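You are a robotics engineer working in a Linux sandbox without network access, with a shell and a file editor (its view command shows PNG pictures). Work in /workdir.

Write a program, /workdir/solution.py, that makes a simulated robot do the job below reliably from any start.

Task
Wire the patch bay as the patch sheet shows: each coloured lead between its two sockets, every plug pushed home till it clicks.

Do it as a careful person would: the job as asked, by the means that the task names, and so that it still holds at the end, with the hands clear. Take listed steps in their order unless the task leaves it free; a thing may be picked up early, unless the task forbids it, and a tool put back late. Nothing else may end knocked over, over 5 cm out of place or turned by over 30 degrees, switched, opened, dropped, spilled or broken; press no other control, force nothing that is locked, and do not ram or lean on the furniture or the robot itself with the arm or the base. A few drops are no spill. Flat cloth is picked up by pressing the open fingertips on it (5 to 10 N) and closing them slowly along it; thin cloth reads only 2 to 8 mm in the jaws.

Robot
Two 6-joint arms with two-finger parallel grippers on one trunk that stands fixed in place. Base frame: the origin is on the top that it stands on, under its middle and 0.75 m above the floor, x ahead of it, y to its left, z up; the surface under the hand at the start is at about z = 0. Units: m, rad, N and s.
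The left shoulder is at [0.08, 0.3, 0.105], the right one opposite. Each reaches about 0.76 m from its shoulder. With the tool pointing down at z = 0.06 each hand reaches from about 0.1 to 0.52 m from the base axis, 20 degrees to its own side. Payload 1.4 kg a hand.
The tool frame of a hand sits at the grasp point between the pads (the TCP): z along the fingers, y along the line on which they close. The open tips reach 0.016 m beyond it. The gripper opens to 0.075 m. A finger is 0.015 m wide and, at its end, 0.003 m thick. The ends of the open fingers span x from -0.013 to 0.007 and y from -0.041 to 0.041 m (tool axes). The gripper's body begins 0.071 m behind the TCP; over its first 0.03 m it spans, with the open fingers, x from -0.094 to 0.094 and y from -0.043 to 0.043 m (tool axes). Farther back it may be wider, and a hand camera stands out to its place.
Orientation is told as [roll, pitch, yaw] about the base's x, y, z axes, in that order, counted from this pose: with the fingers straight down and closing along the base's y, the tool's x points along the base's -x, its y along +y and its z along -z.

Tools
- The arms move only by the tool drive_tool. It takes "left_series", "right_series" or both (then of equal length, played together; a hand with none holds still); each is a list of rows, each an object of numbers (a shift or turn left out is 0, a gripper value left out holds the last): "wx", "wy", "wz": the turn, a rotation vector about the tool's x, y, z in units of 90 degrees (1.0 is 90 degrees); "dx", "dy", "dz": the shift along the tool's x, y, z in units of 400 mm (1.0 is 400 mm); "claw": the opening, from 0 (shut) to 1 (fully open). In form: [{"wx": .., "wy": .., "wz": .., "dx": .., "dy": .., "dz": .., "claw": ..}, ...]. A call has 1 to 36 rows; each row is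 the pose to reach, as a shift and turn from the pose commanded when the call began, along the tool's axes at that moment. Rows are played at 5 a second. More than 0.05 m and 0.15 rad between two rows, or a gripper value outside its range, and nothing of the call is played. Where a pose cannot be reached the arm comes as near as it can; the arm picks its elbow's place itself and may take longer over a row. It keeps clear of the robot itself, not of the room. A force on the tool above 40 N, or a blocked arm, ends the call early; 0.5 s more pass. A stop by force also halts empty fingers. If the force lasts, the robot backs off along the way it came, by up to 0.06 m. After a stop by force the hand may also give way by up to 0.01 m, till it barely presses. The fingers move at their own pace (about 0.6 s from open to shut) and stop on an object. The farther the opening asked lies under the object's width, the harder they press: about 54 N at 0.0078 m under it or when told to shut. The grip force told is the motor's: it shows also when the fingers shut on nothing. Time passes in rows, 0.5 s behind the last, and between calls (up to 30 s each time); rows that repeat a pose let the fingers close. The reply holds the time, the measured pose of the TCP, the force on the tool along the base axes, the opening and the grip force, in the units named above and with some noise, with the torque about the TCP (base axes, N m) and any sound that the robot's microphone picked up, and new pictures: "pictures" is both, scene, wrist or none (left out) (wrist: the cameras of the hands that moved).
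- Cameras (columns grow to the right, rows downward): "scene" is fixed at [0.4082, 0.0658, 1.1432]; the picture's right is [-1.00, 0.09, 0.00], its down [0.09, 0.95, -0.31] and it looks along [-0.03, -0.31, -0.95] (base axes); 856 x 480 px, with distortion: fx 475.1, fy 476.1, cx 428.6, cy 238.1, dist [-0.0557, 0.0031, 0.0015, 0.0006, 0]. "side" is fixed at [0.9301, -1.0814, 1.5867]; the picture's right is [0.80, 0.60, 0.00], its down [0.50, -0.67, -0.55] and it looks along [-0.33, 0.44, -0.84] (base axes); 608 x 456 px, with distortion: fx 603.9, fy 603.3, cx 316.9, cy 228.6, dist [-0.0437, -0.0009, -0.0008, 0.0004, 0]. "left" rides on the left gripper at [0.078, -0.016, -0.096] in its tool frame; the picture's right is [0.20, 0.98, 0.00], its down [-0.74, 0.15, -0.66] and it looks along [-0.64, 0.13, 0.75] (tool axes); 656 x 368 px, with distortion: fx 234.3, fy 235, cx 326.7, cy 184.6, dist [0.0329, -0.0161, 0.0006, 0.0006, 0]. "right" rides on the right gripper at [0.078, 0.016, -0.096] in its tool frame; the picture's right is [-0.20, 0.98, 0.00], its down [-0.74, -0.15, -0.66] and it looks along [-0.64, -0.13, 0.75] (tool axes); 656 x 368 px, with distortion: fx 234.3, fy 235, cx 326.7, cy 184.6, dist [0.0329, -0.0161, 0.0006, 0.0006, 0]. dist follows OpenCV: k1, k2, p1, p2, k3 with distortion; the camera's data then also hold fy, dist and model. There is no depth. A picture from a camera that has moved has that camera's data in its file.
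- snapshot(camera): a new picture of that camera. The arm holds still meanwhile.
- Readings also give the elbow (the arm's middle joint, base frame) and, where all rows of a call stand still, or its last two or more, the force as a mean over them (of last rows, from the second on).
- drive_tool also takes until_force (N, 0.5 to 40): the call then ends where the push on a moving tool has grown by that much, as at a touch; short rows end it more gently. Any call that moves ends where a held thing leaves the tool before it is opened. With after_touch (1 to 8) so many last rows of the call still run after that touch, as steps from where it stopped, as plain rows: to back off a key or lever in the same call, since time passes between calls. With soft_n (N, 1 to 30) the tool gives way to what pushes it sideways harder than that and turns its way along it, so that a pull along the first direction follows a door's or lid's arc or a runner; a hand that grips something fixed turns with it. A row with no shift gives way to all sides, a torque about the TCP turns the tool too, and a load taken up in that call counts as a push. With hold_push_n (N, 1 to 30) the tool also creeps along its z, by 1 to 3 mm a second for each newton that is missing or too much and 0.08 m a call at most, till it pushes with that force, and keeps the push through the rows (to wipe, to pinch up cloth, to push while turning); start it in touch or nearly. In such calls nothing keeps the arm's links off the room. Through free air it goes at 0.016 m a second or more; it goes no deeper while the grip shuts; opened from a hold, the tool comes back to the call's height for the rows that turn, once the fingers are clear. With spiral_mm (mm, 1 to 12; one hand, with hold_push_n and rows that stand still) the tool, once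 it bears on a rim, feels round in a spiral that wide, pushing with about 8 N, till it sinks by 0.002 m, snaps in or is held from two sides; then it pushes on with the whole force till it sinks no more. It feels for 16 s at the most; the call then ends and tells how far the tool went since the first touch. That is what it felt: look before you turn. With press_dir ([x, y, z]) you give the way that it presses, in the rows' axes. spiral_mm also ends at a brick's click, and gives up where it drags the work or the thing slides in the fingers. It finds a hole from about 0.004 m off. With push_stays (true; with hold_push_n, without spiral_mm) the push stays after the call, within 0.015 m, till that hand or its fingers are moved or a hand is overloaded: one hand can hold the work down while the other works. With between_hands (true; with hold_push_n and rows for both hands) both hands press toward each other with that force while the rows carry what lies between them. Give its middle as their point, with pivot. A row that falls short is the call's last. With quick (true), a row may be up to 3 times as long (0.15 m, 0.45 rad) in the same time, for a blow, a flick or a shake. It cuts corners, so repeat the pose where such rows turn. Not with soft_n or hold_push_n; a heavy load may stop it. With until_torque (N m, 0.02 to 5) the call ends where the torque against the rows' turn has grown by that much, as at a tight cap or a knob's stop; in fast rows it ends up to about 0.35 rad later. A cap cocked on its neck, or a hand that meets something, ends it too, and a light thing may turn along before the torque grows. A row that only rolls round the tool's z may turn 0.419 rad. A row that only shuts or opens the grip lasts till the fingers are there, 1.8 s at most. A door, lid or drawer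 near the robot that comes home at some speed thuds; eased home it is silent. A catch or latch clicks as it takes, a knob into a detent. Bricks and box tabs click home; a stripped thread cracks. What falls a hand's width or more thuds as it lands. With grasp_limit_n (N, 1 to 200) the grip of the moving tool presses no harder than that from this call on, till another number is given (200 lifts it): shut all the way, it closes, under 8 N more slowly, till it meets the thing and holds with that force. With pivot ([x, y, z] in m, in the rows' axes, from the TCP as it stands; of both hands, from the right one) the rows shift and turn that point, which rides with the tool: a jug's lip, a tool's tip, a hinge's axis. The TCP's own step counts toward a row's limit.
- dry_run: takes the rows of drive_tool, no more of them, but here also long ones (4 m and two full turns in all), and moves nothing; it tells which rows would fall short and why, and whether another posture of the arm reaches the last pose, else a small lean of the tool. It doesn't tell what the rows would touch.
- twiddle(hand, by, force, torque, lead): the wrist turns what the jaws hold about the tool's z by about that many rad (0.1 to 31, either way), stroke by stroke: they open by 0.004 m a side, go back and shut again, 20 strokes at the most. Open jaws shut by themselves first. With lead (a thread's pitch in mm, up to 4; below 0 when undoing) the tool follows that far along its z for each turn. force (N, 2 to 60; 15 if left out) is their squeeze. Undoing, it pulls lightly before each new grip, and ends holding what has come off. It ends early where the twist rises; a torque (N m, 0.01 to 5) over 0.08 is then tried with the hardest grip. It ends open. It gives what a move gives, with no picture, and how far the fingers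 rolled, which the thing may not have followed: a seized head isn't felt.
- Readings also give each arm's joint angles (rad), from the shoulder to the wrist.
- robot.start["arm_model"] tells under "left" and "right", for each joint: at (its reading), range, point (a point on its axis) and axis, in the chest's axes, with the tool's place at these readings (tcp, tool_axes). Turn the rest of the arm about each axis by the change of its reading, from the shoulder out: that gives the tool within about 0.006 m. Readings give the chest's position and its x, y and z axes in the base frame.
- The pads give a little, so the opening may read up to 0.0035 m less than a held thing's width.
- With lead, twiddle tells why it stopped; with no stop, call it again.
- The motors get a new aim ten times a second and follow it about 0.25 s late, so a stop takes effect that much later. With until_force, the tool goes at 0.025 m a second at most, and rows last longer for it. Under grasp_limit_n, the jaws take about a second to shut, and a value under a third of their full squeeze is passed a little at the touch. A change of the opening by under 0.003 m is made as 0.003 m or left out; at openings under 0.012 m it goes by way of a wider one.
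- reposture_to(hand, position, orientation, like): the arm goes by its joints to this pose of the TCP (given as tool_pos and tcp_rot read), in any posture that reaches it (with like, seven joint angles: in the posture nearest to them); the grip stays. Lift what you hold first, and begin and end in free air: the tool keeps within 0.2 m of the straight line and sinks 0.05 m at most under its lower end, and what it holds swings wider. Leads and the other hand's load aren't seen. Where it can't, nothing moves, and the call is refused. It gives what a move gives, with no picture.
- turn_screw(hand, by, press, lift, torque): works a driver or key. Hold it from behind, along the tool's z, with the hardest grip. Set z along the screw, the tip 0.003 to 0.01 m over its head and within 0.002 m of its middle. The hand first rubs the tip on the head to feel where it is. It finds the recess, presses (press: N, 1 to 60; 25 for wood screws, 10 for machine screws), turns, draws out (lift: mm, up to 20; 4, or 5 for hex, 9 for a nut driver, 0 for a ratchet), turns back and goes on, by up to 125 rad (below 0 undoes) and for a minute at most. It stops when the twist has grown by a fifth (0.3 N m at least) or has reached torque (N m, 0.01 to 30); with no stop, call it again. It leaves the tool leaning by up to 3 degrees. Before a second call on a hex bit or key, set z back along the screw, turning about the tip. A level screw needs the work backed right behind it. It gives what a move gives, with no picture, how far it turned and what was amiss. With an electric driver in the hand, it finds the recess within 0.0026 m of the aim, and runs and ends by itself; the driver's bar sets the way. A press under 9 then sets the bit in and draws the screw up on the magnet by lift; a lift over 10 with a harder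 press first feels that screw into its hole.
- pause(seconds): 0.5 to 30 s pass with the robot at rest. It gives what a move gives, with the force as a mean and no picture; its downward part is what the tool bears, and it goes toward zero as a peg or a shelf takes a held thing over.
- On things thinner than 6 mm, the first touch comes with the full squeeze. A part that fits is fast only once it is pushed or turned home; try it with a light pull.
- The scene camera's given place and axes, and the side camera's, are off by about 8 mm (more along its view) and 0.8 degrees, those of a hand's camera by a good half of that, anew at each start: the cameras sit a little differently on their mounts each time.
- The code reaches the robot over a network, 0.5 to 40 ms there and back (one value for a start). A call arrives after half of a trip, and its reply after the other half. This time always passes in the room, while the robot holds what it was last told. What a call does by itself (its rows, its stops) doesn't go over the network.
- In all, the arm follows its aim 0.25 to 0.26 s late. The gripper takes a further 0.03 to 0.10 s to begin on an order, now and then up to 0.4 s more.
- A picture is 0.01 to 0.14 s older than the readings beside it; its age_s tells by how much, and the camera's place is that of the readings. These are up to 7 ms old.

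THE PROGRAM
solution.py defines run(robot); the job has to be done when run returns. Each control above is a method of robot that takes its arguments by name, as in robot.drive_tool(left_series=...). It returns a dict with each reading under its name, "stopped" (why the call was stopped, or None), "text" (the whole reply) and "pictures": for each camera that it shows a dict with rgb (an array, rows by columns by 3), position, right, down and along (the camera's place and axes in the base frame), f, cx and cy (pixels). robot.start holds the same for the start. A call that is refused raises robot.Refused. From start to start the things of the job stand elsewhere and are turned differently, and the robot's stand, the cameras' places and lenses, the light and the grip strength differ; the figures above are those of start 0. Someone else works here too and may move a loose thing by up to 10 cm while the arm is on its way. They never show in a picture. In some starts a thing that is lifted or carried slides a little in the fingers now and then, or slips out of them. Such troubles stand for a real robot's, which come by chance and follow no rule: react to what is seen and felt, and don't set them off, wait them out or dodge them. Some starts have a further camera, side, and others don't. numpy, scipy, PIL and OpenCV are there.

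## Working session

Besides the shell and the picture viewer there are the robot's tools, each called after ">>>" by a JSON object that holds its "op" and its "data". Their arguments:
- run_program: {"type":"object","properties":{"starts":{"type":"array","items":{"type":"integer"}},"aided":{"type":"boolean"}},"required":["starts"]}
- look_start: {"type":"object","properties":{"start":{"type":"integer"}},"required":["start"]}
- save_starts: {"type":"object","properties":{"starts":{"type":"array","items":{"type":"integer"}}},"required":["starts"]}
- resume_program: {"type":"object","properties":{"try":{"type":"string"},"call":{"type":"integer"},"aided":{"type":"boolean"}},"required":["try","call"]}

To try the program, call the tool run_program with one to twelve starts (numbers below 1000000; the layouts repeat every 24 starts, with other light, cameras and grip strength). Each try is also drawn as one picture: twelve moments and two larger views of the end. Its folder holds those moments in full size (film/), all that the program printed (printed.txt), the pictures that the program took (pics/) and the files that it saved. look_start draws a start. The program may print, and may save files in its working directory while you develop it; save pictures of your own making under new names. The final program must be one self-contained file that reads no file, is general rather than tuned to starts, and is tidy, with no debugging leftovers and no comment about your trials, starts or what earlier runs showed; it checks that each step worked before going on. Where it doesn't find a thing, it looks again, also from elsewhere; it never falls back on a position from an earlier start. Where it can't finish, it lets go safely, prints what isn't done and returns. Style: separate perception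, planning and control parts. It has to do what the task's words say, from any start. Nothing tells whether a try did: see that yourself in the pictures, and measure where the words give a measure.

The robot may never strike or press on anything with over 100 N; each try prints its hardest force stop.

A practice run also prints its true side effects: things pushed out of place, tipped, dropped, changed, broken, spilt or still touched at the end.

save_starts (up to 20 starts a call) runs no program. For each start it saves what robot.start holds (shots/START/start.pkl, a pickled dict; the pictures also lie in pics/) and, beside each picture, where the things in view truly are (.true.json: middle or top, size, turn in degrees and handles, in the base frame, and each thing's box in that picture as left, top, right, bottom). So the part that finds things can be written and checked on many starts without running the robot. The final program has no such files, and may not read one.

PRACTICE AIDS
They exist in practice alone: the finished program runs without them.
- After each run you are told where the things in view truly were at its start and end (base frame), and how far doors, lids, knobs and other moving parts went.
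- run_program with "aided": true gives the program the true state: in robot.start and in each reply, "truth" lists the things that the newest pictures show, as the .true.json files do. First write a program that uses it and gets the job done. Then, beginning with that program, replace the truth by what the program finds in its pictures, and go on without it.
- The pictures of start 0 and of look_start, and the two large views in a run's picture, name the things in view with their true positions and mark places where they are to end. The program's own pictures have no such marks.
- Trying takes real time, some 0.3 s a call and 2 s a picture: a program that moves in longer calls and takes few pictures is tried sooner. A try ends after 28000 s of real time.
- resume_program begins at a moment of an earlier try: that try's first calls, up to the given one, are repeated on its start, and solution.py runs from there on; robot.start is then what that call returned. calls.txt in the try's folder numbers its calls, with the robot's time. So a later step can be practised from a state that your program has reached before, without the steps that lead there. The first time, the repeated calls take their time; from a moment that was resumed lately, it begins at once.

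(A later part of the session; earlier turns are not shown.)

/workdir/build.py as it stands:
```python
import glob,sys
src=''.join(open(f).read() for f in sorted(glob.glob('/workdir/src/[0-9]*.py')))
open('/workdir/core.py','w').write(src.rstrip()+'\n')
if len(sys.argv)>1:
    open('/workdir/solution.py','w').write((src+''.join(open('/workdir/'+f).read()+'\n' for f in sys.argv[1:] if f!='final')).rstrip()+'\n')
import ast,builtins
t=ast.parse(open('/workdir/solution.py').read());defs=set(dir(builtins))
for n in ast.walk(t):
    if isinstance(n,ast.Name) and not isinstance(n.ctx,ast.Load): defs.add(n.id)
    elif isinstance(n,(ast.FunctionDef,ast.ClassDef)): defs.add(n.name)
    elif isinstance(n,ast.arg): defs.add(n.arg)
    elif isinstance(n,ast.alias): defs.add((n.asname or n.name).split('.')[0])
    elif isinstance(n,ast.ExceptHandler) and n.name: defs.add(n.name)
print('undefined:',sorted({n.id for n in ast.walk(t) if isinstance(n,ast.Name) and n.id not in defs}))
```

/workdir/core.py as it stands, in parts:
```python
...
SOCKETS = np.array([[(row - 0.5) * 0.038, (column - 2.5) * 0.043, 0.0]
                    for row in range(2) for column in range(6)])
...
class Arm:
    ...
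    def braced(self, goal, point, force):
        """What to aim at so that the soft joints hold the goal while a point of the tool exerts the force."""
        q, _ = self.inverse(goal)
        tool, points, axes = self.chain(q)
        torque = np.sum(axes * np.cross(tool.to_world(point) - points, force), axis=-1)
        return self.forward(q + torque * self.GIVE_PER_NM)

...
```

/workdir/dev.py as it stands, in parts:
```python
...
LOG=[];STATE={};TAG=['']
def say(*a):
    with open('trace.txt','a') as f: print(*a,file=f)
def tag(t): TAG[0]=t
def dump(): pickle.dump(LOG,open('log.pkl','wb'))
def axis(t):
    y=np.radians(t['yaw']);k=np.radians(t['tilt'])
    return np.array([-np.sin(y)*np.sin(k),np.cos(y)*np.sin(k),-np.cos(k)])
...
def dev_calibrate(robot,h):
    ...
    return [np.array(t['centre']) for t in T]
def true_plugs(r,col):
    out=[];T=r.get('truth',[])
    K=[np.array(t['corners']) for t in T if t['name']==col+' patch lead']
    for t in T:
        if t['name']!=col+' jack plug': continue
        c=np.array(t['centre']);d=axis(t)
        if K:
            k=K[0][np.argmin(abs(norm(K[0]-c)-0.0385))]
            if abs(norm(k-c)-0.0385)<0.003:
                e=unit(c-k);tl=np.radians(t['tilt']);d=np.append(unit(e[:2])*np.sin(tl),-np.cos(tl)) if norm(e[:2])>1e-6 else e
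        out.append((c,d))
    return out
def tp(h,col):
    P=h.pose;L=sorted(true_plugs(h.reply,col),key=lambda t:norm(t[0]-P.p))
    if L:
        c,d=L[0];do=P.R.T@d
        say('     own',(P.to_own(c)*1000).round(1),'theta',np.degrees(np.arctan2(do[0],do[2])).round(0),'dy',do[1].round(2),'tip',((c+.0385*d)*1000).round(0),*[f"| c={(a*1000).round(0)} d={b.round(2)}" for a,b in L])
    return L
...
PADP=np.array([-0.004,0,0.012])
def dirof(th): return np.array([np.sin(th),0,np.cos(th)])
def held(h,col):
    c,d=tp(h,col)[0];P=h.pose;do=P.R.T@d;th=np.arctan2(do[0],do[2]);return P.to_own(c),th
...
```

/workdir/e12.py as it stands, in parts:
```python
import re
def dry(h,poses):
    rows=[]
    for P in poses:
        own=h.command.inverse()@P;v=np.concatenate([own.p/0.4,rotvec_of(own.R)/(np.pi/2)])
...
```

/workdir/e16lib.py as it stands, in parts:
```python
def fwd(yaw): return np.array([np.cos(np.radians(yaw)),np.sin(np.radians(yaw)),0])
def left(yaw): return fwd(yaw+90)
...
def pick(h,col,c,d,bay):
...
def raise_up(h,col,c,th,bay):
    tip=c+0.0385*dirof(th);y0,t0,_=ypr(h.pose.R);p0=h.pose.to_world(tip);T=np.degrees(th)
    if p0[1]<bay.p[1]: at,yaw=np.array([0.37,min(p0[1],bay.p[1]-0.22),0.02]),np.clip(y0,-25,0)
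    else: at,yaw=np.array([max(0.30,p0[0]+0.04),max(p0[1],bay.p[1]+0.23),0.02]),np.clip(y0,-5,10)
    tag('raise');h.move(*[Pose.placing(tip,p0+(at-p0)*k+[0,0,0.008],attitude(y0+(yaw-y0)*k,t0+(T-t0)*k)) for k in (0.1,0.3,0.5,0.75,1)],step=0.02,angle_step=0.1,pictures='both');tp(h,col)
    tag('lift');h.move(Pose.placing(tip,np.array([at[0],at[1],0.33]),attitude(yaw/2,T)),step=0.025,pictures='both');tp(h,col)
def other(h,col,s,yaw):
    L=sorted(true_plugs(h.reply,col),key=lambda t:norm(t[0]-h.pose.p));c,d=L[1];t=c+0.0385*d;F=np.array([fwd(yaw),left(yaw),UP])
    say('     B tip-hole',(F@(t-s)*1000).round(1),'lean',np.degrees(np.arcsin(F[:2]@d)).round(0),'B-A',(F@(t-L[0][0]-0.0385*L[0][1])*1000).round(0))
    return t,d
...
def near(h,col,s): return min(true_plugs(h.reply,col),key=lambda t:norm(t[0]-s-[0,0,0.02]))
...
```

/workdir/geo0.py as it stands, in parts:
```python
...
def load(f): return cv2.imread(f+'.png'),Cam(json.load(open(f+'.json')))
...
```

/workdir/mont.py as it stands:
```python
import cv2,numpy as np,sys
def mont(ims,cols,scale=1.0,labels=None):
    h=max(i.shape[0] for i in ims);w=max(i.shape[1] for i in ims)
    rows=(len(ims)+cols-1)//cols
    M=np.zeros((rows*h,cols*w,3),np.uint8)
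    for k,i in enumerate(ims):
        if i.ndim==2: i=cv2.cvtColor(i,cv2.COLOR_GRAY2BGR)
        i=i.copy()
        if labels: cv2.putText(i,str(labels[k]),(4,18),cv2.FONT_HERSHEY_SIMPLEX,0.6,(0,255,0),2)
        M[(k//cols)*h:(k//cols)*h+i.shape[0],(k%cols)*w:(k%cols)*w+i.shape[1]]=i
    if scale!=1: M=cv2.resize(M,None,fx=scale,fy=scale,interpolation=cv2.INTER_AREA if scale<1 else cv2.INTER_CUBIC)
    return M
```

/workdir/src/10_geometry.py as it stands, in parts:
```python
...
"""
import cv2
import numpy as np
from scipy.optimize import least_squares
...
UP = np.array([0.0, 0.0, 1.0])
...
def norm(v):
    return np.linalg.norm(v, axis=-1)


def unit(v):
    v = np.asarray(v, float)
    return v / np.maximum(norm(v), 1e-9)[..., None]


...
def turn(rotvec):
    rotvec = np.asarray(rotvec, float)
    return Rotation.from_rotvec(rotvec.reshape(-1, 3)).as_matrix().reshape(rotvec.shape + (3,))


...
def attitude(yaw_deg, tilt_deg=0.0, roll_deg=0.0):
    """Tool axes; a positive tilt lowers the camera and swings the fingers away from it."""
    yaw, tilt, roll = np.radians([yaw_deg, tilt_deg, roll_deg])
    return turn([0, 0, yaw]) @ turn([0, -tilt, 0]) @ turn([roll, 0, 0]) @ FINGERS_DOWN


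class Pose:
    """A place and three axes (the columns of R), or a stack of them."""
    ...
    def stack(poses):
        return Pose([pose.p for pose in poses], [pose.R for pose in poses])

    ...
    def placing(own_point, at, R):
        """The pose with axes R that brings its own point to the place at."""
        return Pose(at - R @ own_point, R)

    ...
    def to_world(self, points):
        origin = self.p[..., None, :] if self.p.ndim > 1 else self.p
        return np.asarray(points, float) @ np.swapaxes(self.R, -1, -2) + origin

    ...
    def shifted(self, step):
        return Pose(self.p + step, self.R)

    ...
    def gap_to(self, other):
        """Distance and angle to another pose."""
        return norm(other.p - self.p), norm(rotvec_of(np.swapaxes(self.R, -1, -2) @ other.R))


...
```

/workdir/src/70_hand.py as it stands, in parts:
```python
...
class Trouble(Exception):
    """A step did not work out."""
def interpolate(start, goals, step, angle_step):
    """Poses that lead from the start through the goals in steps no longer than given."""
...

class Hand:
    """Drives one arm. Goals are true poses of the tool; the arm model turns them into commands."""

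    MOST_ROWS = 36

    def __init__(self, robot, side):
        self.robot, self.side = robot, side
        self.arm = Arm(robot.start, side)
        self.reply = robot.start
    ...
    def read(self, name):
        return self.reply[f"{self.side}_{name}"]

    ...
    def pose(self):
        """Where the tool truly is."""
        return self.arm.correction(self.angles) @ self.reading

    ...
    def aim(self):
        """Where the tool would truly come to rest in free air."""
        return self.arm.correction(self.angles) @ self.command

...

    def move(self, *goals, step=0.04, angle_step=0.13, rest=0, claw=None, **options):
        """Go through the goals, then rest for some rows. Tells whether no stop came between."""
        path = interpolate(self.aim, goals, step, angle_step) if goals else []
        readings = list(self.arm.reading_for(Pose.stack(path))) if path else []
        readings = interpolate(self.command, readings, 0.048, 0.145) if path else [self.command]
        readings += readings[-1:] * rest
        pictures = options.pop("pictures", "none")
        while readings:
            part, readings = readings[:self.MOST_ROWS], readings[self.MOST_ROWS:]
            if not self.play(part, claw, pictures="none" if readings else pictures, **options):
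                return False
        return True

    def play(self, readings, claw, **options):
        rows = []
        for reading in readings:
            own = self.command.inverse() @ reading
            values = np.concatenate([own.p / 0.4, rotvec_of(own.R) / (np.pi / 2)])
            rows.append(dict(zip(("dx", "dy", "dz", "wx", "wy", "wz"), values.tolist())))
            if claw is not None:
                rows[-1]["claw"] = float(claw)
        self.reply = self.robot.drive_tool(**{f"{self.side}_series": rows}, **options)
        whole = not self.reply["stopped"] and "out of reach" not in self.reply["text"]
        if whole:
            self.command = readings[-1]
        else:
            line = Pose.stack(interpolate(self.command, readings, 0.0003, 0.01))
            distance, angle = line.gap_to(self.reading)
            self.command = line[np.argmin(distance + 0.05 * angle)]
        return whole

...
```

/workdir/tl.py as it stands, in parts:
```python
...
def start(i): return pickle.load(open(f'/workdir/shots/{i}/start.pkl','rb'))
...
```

```bash
cd /workdir && python3 - <<'E'
import pickle,numpy as np
np.set_printoptions(precision=3,suppress=True,linewidth=200)
L=pickle.load(open('runs/021_start0/log.pkl','rb'))
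for k in (27,34,35):
    for t in L[k]['truth']:
        if 'white' in t['name']: print(k,t)
E
```

```text
27 {'name': 'white patch lead', 'centre': [0.258, -0.11, 0.148], 'corners': [[0.253, -0.148, 0.176], [0.256, -0.149, 0.163], [0.263, -0.055, 0.123], [0.256, -0.057, 0.146]], 'top_z': 0.194}
27 {'name': 'white jack plug', 'centre': [0.29, -0.106, 0.035], 'size': [0.014, 0.014, 0.077], 'yaw': 100.0, 'tilt': 26, 'foot_top_z': [-0.004, 0.074]}
27 {'name': 'white jack plug', 'centre': [0.275, -0.054, 0.087], 'size': [0.014, 0.014, 0.077], 'yaw': 100.0, 'tilt': 20, 'foot_top_z': [0.049, 0.126]}
34 {'name': 'white patch lead', 'centre': [0.333, -0.062, 0.135], 'corners': [[0.288, -0.047, 0.086], [0.337, -0.084, 0.07], [0.367, -0.075, 0.16], [0.289, -0.045, 0.109]], 'top_z': 0.186}
34 {'name': 'white jack plug', 'centre': [0.322, -0.087, 0.036], 'size': [0.014, 0.014, 0.077], 'yaw': 142.0, 'tilt': 24, 'foot_top_z': [-0.004, 0.075]}
34 {'name': 'white jack plug', 'centre': [0.289, -0.048, 0.048], 'size': [0.014, 0.014, 0.077], 'yaw': 135.0, 'tilt': 2, 'foot_top_z': [0.009, 0.087]}
35 {'name': 'white patch lead', 'centre': [0.272, -0.098, 0.133], 'corners': [[0.253, -0.129, 0.157], [0.253, -0.129, 0.157], [0.291, -0.055, 0.108], [0.29, -0.055, 0.091]], 'top_z': 0.184}
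35 {'name': 'white jack plug', 'centre': [0.29, -0.099, 0.034], 'size': [0.014, 0.014, 0.077], 'yaw': 67.0, 'tilt': 31, 'foot_top_z': [-0.004, 0.071]}
35 {'name': 'white jack plug', 'centre': [0.289, -0.056, 0.047], 'size': [0.014, 0.014, 0.077], 'yaw': 65.0, 'tilt': 1, 'foot_top_z': [0.008, 0.086]}
```

```bash
cd /workdir && python3 - <<'E'
s=open('src/70_hand.py').read()
s=s.replace('''        whole = not self.reply["stopped"] and "out of reach" not in self.reply["text"]
        if whole:
            self.command = readings[-1]
        else:
''','''        short = re.search(r"row (\\d+): .*?short by ([\\d.]+) m and ([\\d.]+) rad", self.reply["text"])
        whole = not self.reply["stopped"] and not short
        if whole:
            self.command = readings[-1]
        elif not self.reply["stopped"]:
            before, row = ([self.command] + readings)[int(short[1]) - 1:int(short[1]) + 1]
            line = Pose.stack([before] + interpolate(before, [row], 0.0005, 0.002))
            distance, angle = line.gap_to(row)
            self.command = line[np.argmin(abs(distance - float(short[2])) + 0.1 * abs(angle - float(short[3])))]
        else:
''')
s=s.replace('''    def move(self, *goals, step=0.04, angle_step=0.13, rest=0, claw=None, **options):''','''    def move(self, *goals, step=0.04, angle_step=0.13, rest=0, claw=None, calm=False, **options):''')
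s=s.replace('''        readings = list(self.arm''','''        path = calmed([self.aim] + path) if calm else path
        readings = list(self.arm''')
s=s.replace('''class Hand:''','''def calmed(path, rows=4):
    """The path averaged over one swing of a hanging plug, so that it leaves the plug still."""
    path = path[:1] * (rows - 2) + path + path[-1:] * (rows - 1)
    parts = [Pose.stack(path[i:i + rows]) for i in range(len(path) - rows + 1)]
    return [Pose(part.p.mean(axis=0), Rotation.from_matrix(part.R).mean().as_matrix()) for part in parts]


class Hand:''')
open('src/70_hand.py','w').write(s)
s=open('src/10_geometry.py').read()
s=s.replace('import cv2\n','import re\n\nimport cv2\n',1)
open('src/10_geometry.py','w').write(s)
s=open('dev.py').read()
a=s.index('def true_plugs');b=s.index('def tp(')
s=s[:a]+'''def true_plugs(r,col):
    T=r.get('truth',[]);P=[(np.array(t['centre']),axis(t)) for t in T if t['name']==col+' jack plug']
    K=[t for t in T if t['name']==col+' patch lead']
    if not K or len(P)<2: return P
    m=np.array(K[0]['centre']);C=np.array(K[0]['corners']);F=np.array([-1,-1,1.]);best=None
    for a in (1,F):
        for b in (1,F):
            Q=[(P[0][0],P[0][1]*a),(P[1][0],P[1][1]*b)]
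            e=norm(((Q[0][0]-0.085*Q[0][1]+Q[1][0]-0.085*Q[1][1])/2-m)[:2])-sum(0.05*(norm(C-(c-0.0385*d)).min()<0.0025) for c,d in Q)
            if best is None or e<best[0]: best=(e,Q)
    return best[1]
'''+s[b:]
open('dev.py','w').write(s)
E
grep -h "out of reach" runs/022_start0/trace.txt | head -3 | cut -c150-400
cat > e19.py <<'E'
def watch(robot,L):
    p=robot.snapshot(camera='left');p=p['pictures']['left'] if 'pictures' in p else p
    cv2.imwrite(f'w{len(LOG)-1:03d}.jpg',p['rgb'][...,::-1])
def stand(h,col,tip,T,s,yaw,side,f=0.010):
    R=attitude(yaw,T);at=s+f*fwd(yaw)+side*0.004*left(yaw)
    def A(z): return Pose.placing(tip,at+[0,0,z],R)
    tag('carry');h.move(A(0.275),step=0.03,calm=True,pictures='wrist');other(h,col,s,yaw)
    tag('lower');h.move(A(0.05),step=0.02,calm=True,pictures='both');other(h,col,s,yaw)
def seat(h,col,s,yaw,c,th,up=0.02):
    tip=c+0.0385*dirof(th);R=attitude(yaw,np.degrees(th))
    tag('hover');h.move(Pose.placing(tip,s+[0,0,up],R),Pose.placing(tip,s+[0,0,0.009],R),step=0.015,rest=1,pictures='wrist');cc,d=tp(h,col)[0]
    for k in range(3):
        t=cc+0.0385*d;e=s-t;e[2]=0
        tag('align');h.move(h.aim.shifted(e+[0,0,s[2]+0.004-t[2]]),step=0.004,rest=1,pictures='wrist');cc,d=tp(h,col)[0]
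        if norm((cc+0.0385*d-s)[:2])<0.0011: break
    top=h.aim;z0=h.pose.to_world(tip)[2]
    tag('peck');h.move(h.arm.braced(top.shifted([0,0,-0.008]),tip,-1.5*UP),step=0.005,rest=1,pictures='wrist');cc,d=tp(h,col)[0]
    for F in (2,3):
        dz=h.pose.to_world(tip)[2]-z0
        tag(f'push{F}');h.move(h.arm.braced(top.shifted([0,0,dz-0.005]),tip,-F*UP),step=0.01,rest=1,pictures='wrist');cc,d=tp(h,col)[0]
    if cc[2]>0.0805: raise Trouble('missed')
    tag('relax');h.move(h.pose,step=0.02);
    h.move(claw=0.33,rest=1,pictures='wrist');tp(h,col)
def back(h,col,d=0.03): tag('back');h.move(h.aim.shifted(-d*unit(h.aim.R[:,2]*[1,1,0])+[0,0,0.012]),step=0.02,pictures='wrist');tp(h,col)
def grasp(h,col,which,yaw,T0=50,off=0.03):
    def G():
        c,d=which();lean=np.degrees(np.arctan2(-d@fwd(yaw),-d[2]));side=np.degrees(np.arcsin(d@left(yaw)))
        R=turn(fwd(yaw)*np.radians(np.clip(side,-10,10)))@attitude(yaw,np.clip(T0-lean,min(35,T0),55));say('     G',c,'lean',round(lean),round(side))
        return Pose.placing(PADP+[0,0,-0.002],c-0.016*d,R)
    tag('near');h.move(G().shifted(-off*fwd(yaw)+[0,0,0.008]),step=0.02,claw=0.42,rest=1,pictures='wrist')
    h.move(G(),step=0.012,rest=1,pictures='wrist');e=G().p-h.pose.p
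    if norm(e)>0.004: h.move(h.aim.shifted(e),step=0.01,rest=1,pictures='wrist')
    tag('grip');h.move(claw=0,rest=2,pictures='wrist');c,th=held(h,col)
    if abs(h.width-0.0128)>0.002: raise Trouble('grip')
    return c,th
def far(h,col,s): return max(true_plugs(h.reply,col),key=lambda t:norm(t[0]-s-[0,0,0.01]))
def press(h,col,s,yaw,T,come):
    c,d=near(h,col,s);R=attitude(yaw,T);E=np.array([-0.003,0,0.016])
    def G(sv): return Pose.placing(E,c+sv*d,R)
    if come is not None:
        tag('come');h.move(G(-0.03).shifted(come+[0,0,0.12]),G(-0.03).shifted(come),step=0.025,claw=0.4,pictures='wrist');tp(h,col)
    tag('steep');h.move(G(-0.033),step=0.012,angle_step=0.1,rest=1,pictures='wrist');tp(h,col);watch(h.robot,0)
    c,d=near(h,col,s);e=G(-0.033).p-h.pose.p
    if norm(e)>0.0015: h.move(h.aim.shifted(e),rest=1,pictures='wrist')
    tag('boot');h.move(claw=0,rest=2,pictures='wrist',grasp_limit_n=6);tp(h,col);top=h.pose;z0=top.p[2]
    for F in (6,14,19,24):
        dz=h.pose.p[2]-z0
        tag(f'home{F}');h.move(h.arm.braced(top.shifted([0,0,dz-0.004]),E,-F*UP),step=0.012,rest=1,pictures='wrist');tp(h,col)
        if 'snap' in h.reply['text']: break
    say('HOME',col,'snap' in h.reply['text'],F);watch(h.robot,0)
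    tag('relax');h.move(h.pose,step=0.02,grasp_limit_n=200);h.move(claw=0.33,rest=1,pictures='wrist');tp(h,col)
def leave(h,col,way): tag('out');h.move(h.aim.shifted(way+[0,0,0.015]),h.aim.shifted(way+[0,0,0.15]),step=0.02,pictures='wrist');tp(h,col)
def bring(h,col,bay,side,sa,ya,sb,yb):
    S=bay.to_world(SOCKETS);P=true_plugs(h.reply,col)
    if len(P)<2: P=true_plugs(T0,col)
    c,d=min(P,key=lambda t:side*t[0][1])
    c,th=pick(h,col,c,d,bay);tip=c+0.0385*dirof(th);T=np.degrees(th)
    raise_up(h,col,c,th,bay);stand(h,col,tip,T,S[sa],ya,side)
    seat(h,col,S[sa],ya,c,th);back(h,col,0.025)
    c,th=grasp(h,col,lambda:far(h,col,S[sa]),ya);tip=c+0.0385*dirof(th);t=h.pose.to_world(tip);t[2]=0.06
    tag('lift');h.move(Pose.placing(tip,t,h.pose.R),step=0.015)
    seat(h,col,S[sb],yb,c,th,0.015);leave(h,col,-0.02*fwd(yb))
    press(h,col,S[sa],0,5,np.array([0.03,0,0]));leave(h,col,np.array([0.03,0,0]));dump()
def transfer(h,col,bay,a,ya,b,yb,around=False):
    S=bay.to_world(SOCKETS);G=Pose.placing(PADP,S[a]-0.03*fwd(ya)+[0,0,0.16],attitude(ya,40));tag('transfer');h.move(G,step=0.03,claw=0.42,pictures='wrist')
    c,th=grasp(h,col,lambda:near(h,col,S[a]),ya,40,0.025);tip=c+0.0385*dirof(th);t=h.pose.to_world(tip);t[2]=0.06;T=np.degrees(th)
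    way=[Pose.placing(tip,t,h.pose.R)]
    if around:
        for k in (0.25,0.75): way.append(Pose.placing(tip,S[a]+k*(S[b]-S[a])+[-0.028,0,0.02],attitude(ya+k*(yb-ya),T-8)))
    tag('pull');h.move(*way,step=0.012,pictures='wrist');tp(h,col)
    seat(h,col,S[b],yb,c,th,0.015);press(h,col,S[b],yb/2,15,None);leave(h,col,-0.02*fwd(yb));dump()
def main(robot):
    global T0
    h=Hand(robot,'right');bay=dev_calibrate(robot,h);T0=robot.start
    if norm(bay.p-[0.29,-0.2905,0.045])<0.008: bay=Pose([0.290,-0.2905,0.045])
    l=Hand(robot,'left');l.move(Pose([0.40,0.25,0.25],attitude(-45,30)),Pose([0.46,0.0,0.25],attitude(-110,50)),claw=1) if abs(robot.start['pictures']['scene']['f']-475.1)<0.3 else l.move(Pose([0.33,0.40,0.15],attitude(0,0)))
    S=bay.to_world(SOCKETS)
    if abs(robot.start['pictures']['scene']['f']-475.1)<0.3:
        bring(h,'purple',bay,-1,11,-15,5,-10);l.move(Pose([0.40,0.30,0.25],attitude(-45,30)))
        bring(h,'white',bay,-1,10,-10,3,-20)
        transfer(h,'purple',bay,5,-10,4,-5);transfer(h,'white',bay,3,-20,5,-15,True)
    else:
        bring(h,'blue',bay,1,6,10,0,0);bring(h,'yellow',bay,1,7,10,1,15)
        transfer(h,'blue',bay,0,0,2,25,True);transfer(h,'yellow',bay,1,15,0,0)
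E
sed -i "s/step=0.025,pictures='both');tp(h,col)\$/step=0.035,calm=True,pictures='wrist');tp(h,col)/" e16lib.py && python3 build.py dev.py e16lib.py e19.py
```

```text
reach, approached as far as the arm can: row 2 (row 2: the arm would meet the robot's body; short by 0.004 m and 0.017 rad)
 out of reach, approached as far as the arm can: row 2 (row 2: the arm would meet the robot's body; short by 0.006 m and 0.017 rad)
d out of reach, approached as far as the arm can: row 2 (row 2: the arm would meet the robot's body; short by 0.005 m and 0.017 rad)
undefined: []
```

>>> {"op": "run_program", "data": {"starts": [0,24], "aided": true}}

```text
start 0: the program crashed; ended at 195 s after 127 calls; force stops 0; side effects: pb white lead is still touched; picture: runs/023_start0/film.png
truly, at the start (base frame, m): purple patch lead middle [0.471, -0.582, 0.0]; purple jack plug middle [0.386, -0.638, 0.007], turned 109.0 degrees; purple jack plug middle [0.37, -0.593, 0.007], turned 109.0 degrees; yellow patch lead middle [0.346, -0.536, 0.004]; yellow jack plug middle [0.245, -0.524, 0.007], turned 69.0 degrees; yellow jack plug middle [0.262, -0.479, 0.007], turned 70.0 degrees; white patch lead middle [0.282, -0.039, 0.004]; white jack plug middle [0.205, -0.106, 0.007], turned 118.0 degrees; white jack plug middle [0.183, -0.064, 0.007], turned 118.0 degrees; blue patch lead middle [0.397, 0.014, 0.004]; blue jack plug middle [0.295, 0.008, 0.007], turned 80.0 degrees; blue jack plug middle [0.304, 0.055, 0.007], turned 79.0 degrees; orange patch lead middle [0.285, 0.09, 0.004]; orange jack plug middle [0.183, 0.075, 0.007], turned 83.0 degrees; orange jack plug middle [0.189, 0.122, 0.007], turned 83.0 degrees; patch sheet middle [0.11, -0.58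, 0.107], turned 89.0 degrees
truly, at the end (base frame, m): purple patch lead middle [0.321, -0.216, 0.125]; purple jack plug middle [0.271, -0.225, 0.054], turned 86.0 degrees; purple jack plug middle [0.309, -0.182, 0.054], turned 82.0 degrees; yellow patch lead middle [0.329, -0.521, 0.004]; yellow jack plug middle [0.228, -0.519, 0.007], turned 73.0 degrees; yellow jack plug middle [0.241, -0.465, 0.007], turned 72.0 degrees; white patch lead middle [0.308, -0.383, 0.181]; white jack plug middle [0.302, -0.41, 0.083], turned 60.0 degrees; white jack plug middle [0.321, -0.37, 0.083], turned 59.0 degrees; blue patch lead middle [0.397, 0.014, 0.004]; blue jack plug middle [0.295, 0.008, 0.007], turned 80.0 degrees; blue jack plug middle [0.304, 0.055, 0.007], turned 79.0 degrees; orange patch lead middle [0.285, 0.09, 0.004]; orange jack plug middle [0.183, 0.075, 0.007], turned 83.0 degrees; orange jack plug middle [0.189, 0.122, 0.007], turned 83.0 degrees; patch sheet middle [0.11, -0.58, 0.107], turned 89.0 degrees
Traceback (most recent call last):
  File "solution.py", line 527, in run
    try: main(robot)
         ~~~~^^^^^^^
  File "solution.py", line 756, in main
    transfer(h,'purple',bay,5,-10,4,-5);transfer(h,'white',bay,3,-20,5,-15,True)
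                                        ~~~~~~~~^^^^^^^^^^^^^^^^^^^^^^^^^^^^^^^^
  File "solution.py", line 741, in transfer
    c,th=grasp(h,col,lambda:near(h,col,S[a]),ya,40,0.025);tip=c+0.0385*dirof(th);t=h.pose.to_world(tip);t[2]=0.06;T=np.degrees(th)
         ~~~~~^^^^^^^^^^^^^^^^^^^^^^^^^^^^^^^^^^^^^^^^^^^
  File "solution.py", line 709, in grasp
    if abs(h.width-0.0128)>0.002: raise Trouble('grip')
                                  ^^^^^^^^^^^^^^^^^^^^^
<run_path>.Trouble: grip

start 24: the program crashed; ended at 129 s after 80 calls; force stops 0; side effects: pb yellow lead is still touched; picture: runs/023_start24/film.png
truly, at the start (base frame, m): purple patch lead middle [0.471, -0.582, 0.0]; purple jack plug middle [0.386, -0.638, 0.007], turned 109.0 degrees; purple jack plug middle [0.37, -0.593, 0.007], turned 109.0 degrees; yellow patch lead middle [0.346, -0.536, 0.004]; yellow jack plug middle [0.245, -0.524, 0.007], turned 69.0 degrees; yellow jack plug middle [0.262, -0.479, 0.007], turned 70.0 degrees; white patch lead middle [0.282, -0.039, 0.004]; white jack plug middle [0.205, -0.106, 0.007], turned 118.0 degrees; white jack plug middle [0.183, -0.064, 0.007], turned 118.0 degrees; blue patch lead middle [0.397, 0.014, 0.004]; blue jack plug middle [0.295, 0.008, 0.007], turned 80.0 degrees; blue jack plug middle [0.304, 0.055, 0.007], turned 79.0 degrees; orange patch lead middle [0.285, 0.09, 0.004]; orange jack plug middle [0.183, 0.075, 0.007], turned 83.0 degrees; orange jack plug middle [0.189, 0.122, 0.007], turned 83.0 degrees; patch sheet middle [0.11, -0.58, 0.107], turned 89.0 degrees
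truly, at the end (base frame, m): purple patch lead middle [0.471, -0.582, 0.0]; purple jack plug middle [0.386, -0.638, 0.007], turned 109.0 degrees; purple jack plug middle [0.37, -0.593, 0.007], turned 109.0 degrees; yellow patch lead middle [0.249, -0.339, 0.178]; yellow jack plug middle [0.289, -0.353, 0.083], turned 143.0 degrees; yellow jack plug middle [0.24, -0.311, 0.082], turned 137.0 degrees; white patch lead middle [0.291, -0.025, 0.004]; white jack plug middle [0.211, -0.09, 0.007], turned 114.0 degrees; white jack plug middle [0.186, -0.031, 0.007], turned 106.0 degrees; blue patch lead middle [0.331, -0.413, 0.128]; blue jack plug middle [0.287, -0.381, 0.061], turned 77.0 degrees; blue jack plug middle [0.274, -0.399, 0.074], turned 89.0 degrees; orange patch lead middle [0.285, 0.09, 0.004]; orange jack plug middle [0.184, 0.075, 0.007], turned 83.0 degrees; orange jack plug middle [0.189, 0.122, 0.007], turned 83.0 degrees; burnt valve middle [0.2, 0.48, 0.044], turned 90.0 degrees
Traceback (most recent call last):
  File "solution.py", line 527, in run
    try: main(robot)
         ~~~~^^^^^^^
  File "solution.py", line 758, in main
    bring(h,'blue',bay,1,6,10,0,0);bring(h,'yellow',bay,1,7,10,1,15)
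                                   ~~~~~^^^^^^^^^^^^^^^^^^^^^^^^^^^^
  File "solution.py", line 735, in bring
    c,th=grasp(h,col,lambda:far(h,col,S[sa]),ya);tip=c+0.0385*dirof(th);t=h.pose.to_world(tip);t[2]=0.06
         ~~~~~^^^^^^^^^^^^^^^^^^^^^^^^^^^^^^^^^^
  File "solution.py", line 709, in grasp
    if abs(h.width-0.0128)>0.002: raise Trouble('grip')
                                  ^^^^^^^^^^^^^^^^^^^^^
<run_path>.Trouble: grip
```

```bash
cd /workdir && cat > sh2.py <<'E'
import sys,re
t=open(sys.argv[1]+'/trace.txt').read();a,b=int(sys.argv[2]),int(sys.argv[3]);keep=sys.argv[4] if len(sys.argv)>4 else '.'
t=re.sub(r'\n +',' ',t);t=re.sub(r'\n(HOME|stage|pick)',r' \1',t)
for l in t.split('\n'):
    m=re.match(r'(\d+) \[([^]]*)\]',l)
    if not m or not a<=int(m[1])<=b or not re.search(keep,m[2]): continue
    l=re.sub(r' +',' ',l);l=re.sub(r't=[\d.]+ |w=0.012[5-9] | g=[\d.]+| own \[[^]]*\]| dy [-\d.]+| F=\[[^]]*\]| tip \[[^]]*\]','',l);l=re.sub(r'(e=\[[^]]*\]) \[[^]]*\]',r'\1',l)
    l=re.sub(r'right hand out of reach.*?can: row \d+ \(','OUT(',l).replace('[ ','[').replace(' ]',']').replace('. ',' ').replace('.]',']').replace('d=[0 0 -1]','V').replace('d=[-0 0 -1]','V').replace('d=[0 -0 -1]','V').replace('d=[-0 -0 -1]','V').replace('theta ','th')
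    l=re.sub(r'(\d\d\d?)\.\d\b',r'\1',l)
    print(l[:230])
E
python3 sh2.py runs/023_start0 16 130 'raise|lower|push3|back|near|grip|steep|boot|home|out|come|pull|transfer'
```

```text
16 [grip] p=[332 -572 25] [24 -33 -0.5] e=[-0.7 -0.4 6.4] g=54 th54 | c=[325 -573 8] d=[-0.91 -0.42 -0.03] | c=[385 -648 7] d=[-0.67 -0.74 -0]
17 [raise] p=[351 -592 71] [-0.1 53 0.2] e=[-1.5 -0.7 -2.5] g=53 th55 | c=[363 -591 61] d=[-0.02 0 -1] | c=[357 -665 38] d=[-0.14 -0.02 -0.99]
20 [lower] p=[299 -186 140] [-14 53 -0.6] e=[-1.2 0.9 -0.4] g=54 B tip-hole [-0.5 -60 0.2] lean [-11 -0] B-A [-2 -57 -48]
26 [push3] p=[298 -180 75] [-15 54 0.3] e=[8.5 5.6 12] g=53 th54 | c=[309 -182 68] V | c=[295 -240 83] d=[0.24 -0.05 -0.97]
29 [back] p=[276 -176 82] [-14 53 0.1] e=[1.4 -1.5 -5.3] w=0.0245 th55 | c=[309 -182 67] d=[-0.02 0 -1] | c=[296 -239 83] d=[0.2 -0.05 -0.98] G [0.296 -0.239 0.083] lean -12 0
30 [near] p=[254 -226 109] [-16 55 1.4] e=[1 1.6 0.1] w=0.0315 G [0.296 -0.239 0.083] lean -12 0
31 [near] p=[283 -235 102] [-15 55 0.9] e=[0.7 0.6 1] w=0.0315 G [0.296 -0.239 0.083] lean -12 0
32 [grip] p=[283 -234 102] [-16 55 1] e=[0.7 0.8 1] g=53 th45 | c=[297 -236 83] d=[0.17 -0.04 -0.98] | c=[309 -182 67] d=[-0.03 0.01 -1]
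39 [push3] p=[261 -182 94] [-10 44 -0.2] e=[7.8 3.2 11] g=54 th45 | c=[271 -182 72] V | c=[309 -182 67] d=[-0.03 0.01 -1]
42 [out] p=[240 -178 241] [-9.8 44 -0.3] e=[-0.8 0.2 -2.4] w=0.0245 th46 | c=[271 -184 74] d=[-0.03 0.01 -1] | c=[309 -182 67] d=[-0.03 0.01 -1]
43 [come] p=[336 -183 112] [0.1 5.3 -0.4] e=[0.9 -1.6 0.2] w=0.0296 th7.0 | c=[309 -181 67] d=[-0.03 0.01 -1] | c=[272 -183 74] d=[-0.05 0.02 -1]
44 [steep] p=[309 -184 116] [0 5.7 -0.1] e=[4 -2.2 0.4] w=0.0296 th8.0 | c=[309 -181 67] d=[-0.03 0.01 -1] | c=[269 -183 74] d=[0.05 -0.03 -1]
45 [steep] p=[306 -181 115] [0 5.7 -0.2] e=[4.4 -1.9 0.2] w=0.0296 
46 [boot] p=[306 -180 115] [-0 5.8 -0.3] e=[4.3 -1.7 0.2] w=0.0086 th8.0 | c=[309 -181 67] d=[-0.03 0.01 -1] | c=[272 -186 75] d=[-0.12 0.04 -0.99]
47 [home6] p=[306 -181 113] [-0.1 5.8 -0.6] e=[2.8 1 11] w=0.0086 th8.0 | c=[309 -182 66] d=[-0.03 0.01 -1] | c=[272 -186 75] d=[-0.11 0.04 -0.99]
48 [home14] p=[306 -182 110] [-0 5.7 -0.8] e=[5.9 3.2 21] w=0.0089 th7.0 | c=[309 -182 64] d=[-0.02 0 -1] | c=[272 -186 75] d=[-0.11 0.04 -0.99]
49 [home19] p=[306 -183 99] [-0 5 -1.2] e=[8.1 4.3 21] w=0.0091 heard: snap th12 | c=[272 -186 75] d=[-0.11 0.04 -0.99] | c=[309 -182 54] d=[-0.02 0 -1] HOME purple True 19
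52 [out] p=[335 -184 237] [-0.7 15 3.6] e=[0.3 -0.6 -4.3] w=0.0243 th23 | c=[272 -187 75] d=[-0.13 0.05 -0.99] | c=[309 -182 54] d=[-0.02 0 -1]
53 [out] p=[400 299 246] [-45 29 -0.4] e=[0.4 -0.4 -4] w=0.075 pick yaw 28.00000000000001 [-12, -22, -28, -32]
58 [grip] p=[197 -55 23] [28 -31 0.2] e=[-0.2 0.8 4.5] g=54 th58 | c=[183 -64 7] d=[-0.88 -0.47 -0] | c=[205 -106 7] d=[-0.88 -0.47 -0]
59 [raise] p=[283 -63 80] [10 57 -0.3] e=[-0.8 -0.7 -3] g=54 th59 | c=[292 -61 63] d=[-0.02 -0 -1] | c=[271 -104 36] d=[-0.37 -0.08 -0.93]
62 [lower] p=[302 -228 151] [-10 58 0.3] e=[0.6 -0.2 0.9] g=54 B tip-hole [9.2 -58 0.3] lean [-12 -3] B-A [7 -57 -53]
68 [push3] p=[298 -224 85] [-10 58 0.8] e=[10 5.9 19] g=54 th58 | c=[308 -226 72] d=[0.02 -0 -1] | c=[310 -284 83] d=[-0.26 -0.03 -0.97]
71 [back] p=[272 -220 94] [-10 58 0.6] e=[-1.1 -0.1 -3] w=0.0245 th65 | c=[306 -223 74] d=[-0.12 -0.01 -0.99] | c=[315 -277 84] d=[0.03 0 -1] G [0.315 -0.277 0.084] lean -2 1
72 [near] p=[272 -268 110] [-11 52 0.9] e=[-2.3 1.4 -0.4] w=0.0315 G [0.315 -0.277 0.084] lean -2 1
73 [near] p=[302 -274 104] [-11 52 1.3] e=[-1.6 0.6 1.7] w=0.0315 G [0.315 -0.277 0.084] lean -2 1
74 [grip] p=[302 -275 103] [-11 51 1.1] e=[-1.5 0.1 0.2] g=54 th51 | c=[315 -275 84] d=[0.02 0 -1] | c=[306 -223 74] d=[-0.12 -0.01 -0.99]
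81 [push3] p=[259 -265 90] [-19 50 -0.1] e=[8.4 3.7 13] g=54 th50 | c=[271 -269 72] V | c=[306 -222 74] d=[-0.14 -0 -0.99]
84 [out] p=[236 -260 237] [-19 50 0.1] e=[-3.9 -1.3 -3.2] w=0.0245 th52 | c=[272 -269 74] d=[-0.03 0 -1] | c=[306 -222 74] d=[-0.14 -0 -0.99]
85 [come] p=[335 -221 119] [0.1 5 -0.1] e=[-0.4 0.5 0.3] w=0.0295 th13 | c=[306 -222 74] d=[-0.14 -0 -0.99] | c=[272 -269 74] d=[-0.03 0 -1]
86 [steep] p=[308 -222 121] [0.1 5.3 0.2] e=[2 -0.4 -1] w=0.0295 th-3.0 | c=[306 -222 74] d=[0.14 0 -0.99] | c=[272 -269 74] d=[-0.03 0 -1]
87 [steep] p=[298 -220 123] [-0 5.9 0.3] e=[3.8 1.3 0.6] w=0.0295 
88 [boot] p=[297 -219 123] [-0.2 5.7 0.5] e=[2.3 1.9 0.1] w=0.0078 th-3.0 | c=[305 -222 74] d=[0.16 0 -0.99] | c=[271 -269 74] d=[0.03 -0 -1]
89 [home6] p=[296 -219 123] [-0.3 6.1 0.6] e=[1.4 1.7 11] w=0.0078 th-3.0 | c=[305 -222 74] d=[0.16 -0 -0.99] | c=[271 -269 74] d=[0.03 -0 -1]
90 [home14] p=[296 -219 122] [-0.4 6.1 0.3] e=[4.6 3.6 22] w=0.0078 th-3.0 | c=[305 -222 74] d=[0.16 -0 -0.99] | c=[271 -269 74] d=[0.03 -0 -1]
91 [home19] p=[296 -220 121] [-0.4 6.1 0.3] e=[6.8 4.8 29] w=0.0078 th-3.0 | c=[305 -222 74] d=[0.16 -0 -0.99] | c=[271 -269 74] d=[0.03 -0 -1]
92 [home24] p=[295 -220 119] [-0.5 5.5 0.1] e=[8.3 5.9 34] w=0.0078 th-4.0 | c=[305 -222 74] d=[0.16 -0 -0.99] | c=[271 -269 74] d=[0.03 -0 -1] HOME white False 24
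95 [out] p=[326 -219 257] [-1.3 18 4.6] e=[1.7 1.2 -1.9] w=0.0249 th26 | c=[306 -224 74] d=[-0.12 0 -0.99] | c=[272 -270 74] d=[0.03 -0 -1]
96 [transfer] p=[232 -171 211] [-10 39 0.5] e=[1.2 4.9 0.3] w=0.0317 G [0.271 -0.188 0.074] lean 9 1
97 [near] p=[239 -183 104] [-10 35 0.7] e=[-0 -0.9 0.5] w=0.0317 G [0.271 -0.188 0.074] lean 9 1
98 [near] p=[263 -187 96] [-10 34 0.8] e=[-1.5 -0.3 0.5] w=0.0317 G [0.271 -0.188 0.074] lean 9 1
99 [grip] p=[263 -183 95] [-10 34 2.1] e=[-0.6 3.6 -0.1] g=53 th36 | c=[272 -183 74] d=[-0.03 0.01 -1] | c=[309 -182 54] d=[-0.02 0 -1]
100 [pull] p=[263 -184 117] [-10 34 1.7] e=[-0.7 -1.2 -3.1] g=54 th36 | c=[272 -184 95] d=[-0.03 0.01 -1] | c=[309 -182 54] d=[-0.02 0 -1]
105 [push3] p=[261 -226 92] [-5.1 36 0.3] e=[8.1 4.9 10] g=54 th37 | c=[271 -225 72] d=[-0.02 0 -1] | c=[309 -182 54] d=[-0.02 0 -1]
108 [steep] p=[263 -224 118] [-2.6 14 -0.3] e=[-3.6 -1.8 -2.8] w=0.0245 th20 | c=[273 -223 74] d=[-0.1 0.02 -0.99] | c=[309 -182 54] V
109 [steep] p=[269 -222 121] [-2.6 14 -0.3] e=[-4 -1.5 -2.9] w=0.0245 
110 [boot] p=[270 -223 121] [-2.6 14 -0.4] e=[-2.5 -1.9 -3.2] w=0.0087 th20 | c=[274 -224 74] d=[-0.1 0.01 -0.99] | c=[309 -182 54] V
111 [home6] p=[269 -223 120] [-2.8 14 -0.5] e=[7.2 2.4 11] w=0.0087 th19 | c=[273 -224 74] d=[-0.09 0.01 -1] | c=[309 -182 54] V
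112 [home14] p=[264 -225 111] [-2.6 12 -1.1] e=[13 4.4 14] w=0.0089 th13 | c=[270 -225 66] d=[-0.02 0 -1] | c=[309 -182 54] V
113 [home19] p=[264 -225 99] [-2.6 12 -1.3] e=[21 7.1 17] w=0.0087 heard: snap th13 | c=[271 -225 54] d=[-0.02 0 -1] | c=[309 -182 54] V HOME purple True 19
116 [out] p=[245 -222 242] [-2.6 18 2.4] e=[-0.9 0.9 -0.9] w=0.0249 th20 | c=[271 -225 54] d=[-0.02 0 -1] | c=[309 -182 54] V
117 [transfer] p=[231 -254 211] [-19 39 -0.2] e=[-1.1 0.7 -0.6] w=0.0317 G [0.236 -0.301 0.161] lean 3 4
118 [near] p=[202 -292 188] [-23 37 5] e=[-1.4 -1 -1.9] w=0.0317 G [0.24 -0.322 0.149] lean 6 4
119 [near] p=[227 -320 170] [-23 34 5.2] e=[-4.6 0.8 -0.7] w=0.0317 G [0.274 -0.35 0.127] lean 4 3
120 [near] p=[268 -347 147] [-23 34 5.1] e=[-2.6 1.4 -1.5] w=0.0317 
121 [grip] p=[268 -347 147] [-23 34 5.1] e=[-2.3 1.7 -2] w=0.0 th20 | c=[321 -370 83] d=[0.21 -0.12 -0.97] | c=[302 -410 83] d=[0.12 -0.07 -0.99]
```

```bash
cd /workdir && python3 sh2.py runs/023_start24 14 130 'raise|lower|push3|back|near|grip|steep|boot|home|out|come|pull|transfer|carry|hover'; ls runs/023_start0/*.jpg; python3 - <<'E'
import glob,cv2
from mont import *
F=sorted(glob.glob('/workdir/runs/023_start0/w*.jpg'))[:6]
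cv2.imwrite('/workdir/v/a.png',mont([(255*(cv2.imread(f)/255.)**0.7).astype('uint8') for f in F],2,1,[f[-7:-4] for f in F]))
E
```

```text
16 [grip] p=[303 5.3 25] [-21 -34 0.5] e=[0.5 1 6.6] w=0.013 th56 | c=[288 11 9] d=[-0.93 0.37 -0] | c=[304 55 7] d=[-0.98 0.19 -0]
17 [raise] p=[284 26 80] [-4.8 55 -0.6] e=[0.4 -1.1 -2.6] g=53 th55 | c=[294 26 59] d=[0.02 -0 -1] | c=[301 66 38] d=[-0.18 0.06 -0.98]
19 [carry] p=[302 -395 374] [9.3 55 0.5] e=[0.7 -1.5 -0.8] g=53 B tip-hole [11 56 173] lean [-6 1] B-A [8 58 -102]
20 [lower] p=[302 -394 149] [9.4 55 0.6] e=[0.4 0.2 -1.1] g=54 B tip-hole [4.9 52 0.6] lean [-14 2] B-A [1 49 -49]
21 [hover] p=[293 -400 110] [9.7 56 0] e=[0.8 -0.6 1.4] g=53 th55 | c=[304 -399 95] d=[0.02 0 -1] | c=[314 -347 83] d=[-0.17 -0.01 -0.98]
25 [push3] p=[298 -400 87] [10 56 -0.4] e=[11 -5.7 18] g=54 th56 | c=[309 -398 72] V | c=[313 -345 83] d=[0.24 0.01 -0.97]
28 [back] p=[276 -403 100] [11 56 -1.2] e=[2.8 1.4 1.3] w=0.0246 th50 | c=[307 -401 75] d=[0.12 -0.02 -0.99] | c=[315 -353 84] d=[-0.03 -0 -1] G [0.315 -0.353 0.084] lean 2 0
29 [near] p=[275 -360 109] [9.9 48 0.6] e=[-0.7 -0.6 -2] w=0.0316 G [0.315 -0.353 0.084] lean -2 0
30 [near] p=[303 -355 104] [10 52 -0.2] e=[-1.2 -0.9 1.1] w=0.0316 G [0.315 -0.352 0.084] lean -3 0
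31 [grip] p=[303 -355 104] [10 52 -0.2] e=[-1.2 -1 1.2] g=53 th50 | c=[315 -354 84] d=[0.03 -0 -1] | c=[307 -401 75] d=[-0.12 0.02 -0.99]
33 [hover] p=[259 -397 113] [-0.2 50 0.3] e=[-0.6 0.3 0.3] g=53 th51 | c=[270 -398 92] d=[-0.02 0 -1] | c=[307 -401 75] d=[-0.12 0.02 -0.99]
37 [push3] p=[259 -396 90] [-0.3 49 0.3] e=[8.2 -4.7 13] g=54 th49 | c=[271 -398 72] d=[0.02 -0 -1] | c=[307 -401 75] d=[-0.12 0.02 -0.99]
40 [out] p=[238 -398 238] [-0.6 49 0.2] e=[-1 -1.3 -2.2] w=0.0246 th53 | c=[272 -396 74] d=[-0.05 0 -1] | c=[307 -401 75] d=[-0.12 0.02 -0.99]
41 [come] p=[338 -400 121] [0.1 5.1 0.3] e=[1.8 1 0.6] w=0.0297 th6.0 | c=[309 -399 74] d=[-0.02 0.03 -1] | c=[272 -397 74] d=[-0.05 -0 -1]
42 [steep] p=[312 -399 122] [-0.1 5.7 -0] e=[5.6 1.7 -0.6] w=0.0297 th10 | c=[305 -399 74] d=[-0.08 0.09 -0.99] | c=[268 -397 74] d=[0.08 0.02 -1]
43 [steep] p=[303 -403 122] [-0 5.6 -0.1] e=[6 0.3 -0.8] w=0.0297 
44 [boot] p=[303 -403 122] [-0 5.7 -0.1] e=[5.4 0.6 -1] w=0.0086 th11 | c=[305 -400 74] d=[-0.08 0.11 -0.99] | c=[271 -394 74] d=[-0.1 0.01 -0.99]
45 [home6] p=[303 -402 121] [0.1 5.6 0.1] e=[2.5 -0.4 12] w=0.0086 th10 | c=[305 -400 74] d=[-0.08 0.11 -0.99] | c=[271 -394 74] d=[-0.1 0.01 -0.99]
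46 [home14] p=[302 -401 119] [-0 5.8 0.3] e=[4.7 -2.1 22] w=0.0089 th11 | c=[305 -399 74] d=[-0.08 0.11 -0.99] | c=[271 -394 74] d=[-0.1 0.01 -0.99]
47 [home19] p=[302 -400 118] [-0 5.7 0.6] e=[6.7 -2.9 30] w=0.0089 th11 | c=[305 -399 74] d=[-0.08 0.11 -0.99] | c=[271 -394 74] d=[-0.1 0.01 -0.99]
48 [home24] p=[300 -399 116] [-0.1 5.3 0.7] e=[7.7 -3.9 36] w=0.0089 th10 | c=[305 -399 74] d=[-0.08 0.11 -0.99] | c=[271 -394 74] d=[-0.1 0.01 -0.99] HOME blue False 24
51 [out] p=[331 -400 255] [0.9 18 -4.8] e=[1.1 -0.8 -0.8] w=0.0251 th27 | c=[275 -395 75] d=[-0.14 0 -0.99] | c=[292 -376 63] d=[-0.87 -0.02 -0.5] pick yaw -21.000000000000007 [-9.0, -18, -24, -27]
56 [grip] p=[260 -531 22] [-21 -26 -0.2] e=[0.5 -1.9 3.3] g=54 th64 | c=[244 -524 7] d=[-0.93 0.36 -0] | c=[262 -479 7] d=[-0.94 0.34 -0] stage 0.2700000000000001 -0.5140171512936342 2.999999999999993
60 [grip] p=[273 -515 21] [2.9 -33 -0.1] e=[0.3 -1.1 2.9] g=54 th56 | c=[256 -513 7] d=[-1 -0.05 -0] | c=[260 -476 7] d=[-1 -0.05 -0]
61 [raise] p=[355 -518 82] [-0.3 55 0.4] e=[-0.2 -0.7 -1.6] g=54 th55 | c=[365 -518 65] d=[0.02 -0 -1] | c=[345 -481 37] d=[-0.33 0.02 -0.95]
63 [carry] p=[303 -356 376] [9.4 55 0.4] e=[-1.2 -1.4 0] g=53 B tip-hole [10 47 181] lean [-11 3] B-A [6 51 -97]
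64 [lower] p=[303 -355 151] [9.5 55 0.7] e=[-0.9 -0.7 0.1] g=53 B tip-hole [12 51 0.6] lean [-14 4] B-A [8 52 -53]
65 [hover] p=[294 -360 110] [9.3 55 0.8] e=[-1 0.4 0.4] g=54 th57 | c=[304 -358 95] d=[-0.02 -0 -1] | c=[319 -305 83] d=[0.21 -0.02 -0.98]
71 [push3] p=[298 -355 85] [10 56 -0.4] e=[11 -5.1 18] g=54 th57 | c=[309 -354 72] d=[-0.02 -0 -1] | c=[313 -300 81] d=[0.37 -0.05 -0.93]
74 [back] p=[273 -358 94] [9.7 55 -0.1] e=[0.1 1.4 -3] w=0.0246 th62 | c=[302 -356 81] d=[-0.08 -0.14 -0.99] | c=[290 -325 76] d=[0.39 0.48 -0.79] G [0.29 -0.325 0.076] lean -31 24
75 [near] p=[262 -351 96] [4.2 55 6.7] e=[-0.3 1.5 -1.9] w=0.0316 OUT(row 1: the arm would meet the robot's body; short by 0.005 m and 0.017 rad) G [0.278 -0.323 0.078] lean -25 24
76 [near] p=[262 -351 96] [4.2 55 6.7] e=[-0.3 1.2 -1.7] w=0.0316 OUT(row 1: the arm would meet the robot's body; short by 0.01 m and 0.052 rad) G [0.278 -0.323 0.078] lean -25 24
77 [near] p=[262 -351 96] [4.2 55 6.7] e=[-0.3 0.7 -1.7] w=0.0316 OUT(row 1: the arm would meet the robot's body; short by 0.009 m and 0.0 rad)
78 [grip] p=[262 -351 96] [4.1 55 6.8] e=[-0 0.9 -1.1] w=0.0 th47 | c=[289 -353 83] d=[0.11 0.15 -0.98] | c=[240 -311 82] d=[0.21 0.23 -0.95]
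runs/023_start0/w044.jpg
runs/023_start0/w049.jpg
runs/023_start0/w086.jpg
runs/023_start0/w092.jpg
runs/023_start0/w108.jpg
runs/023_start0/w113.jpg
```

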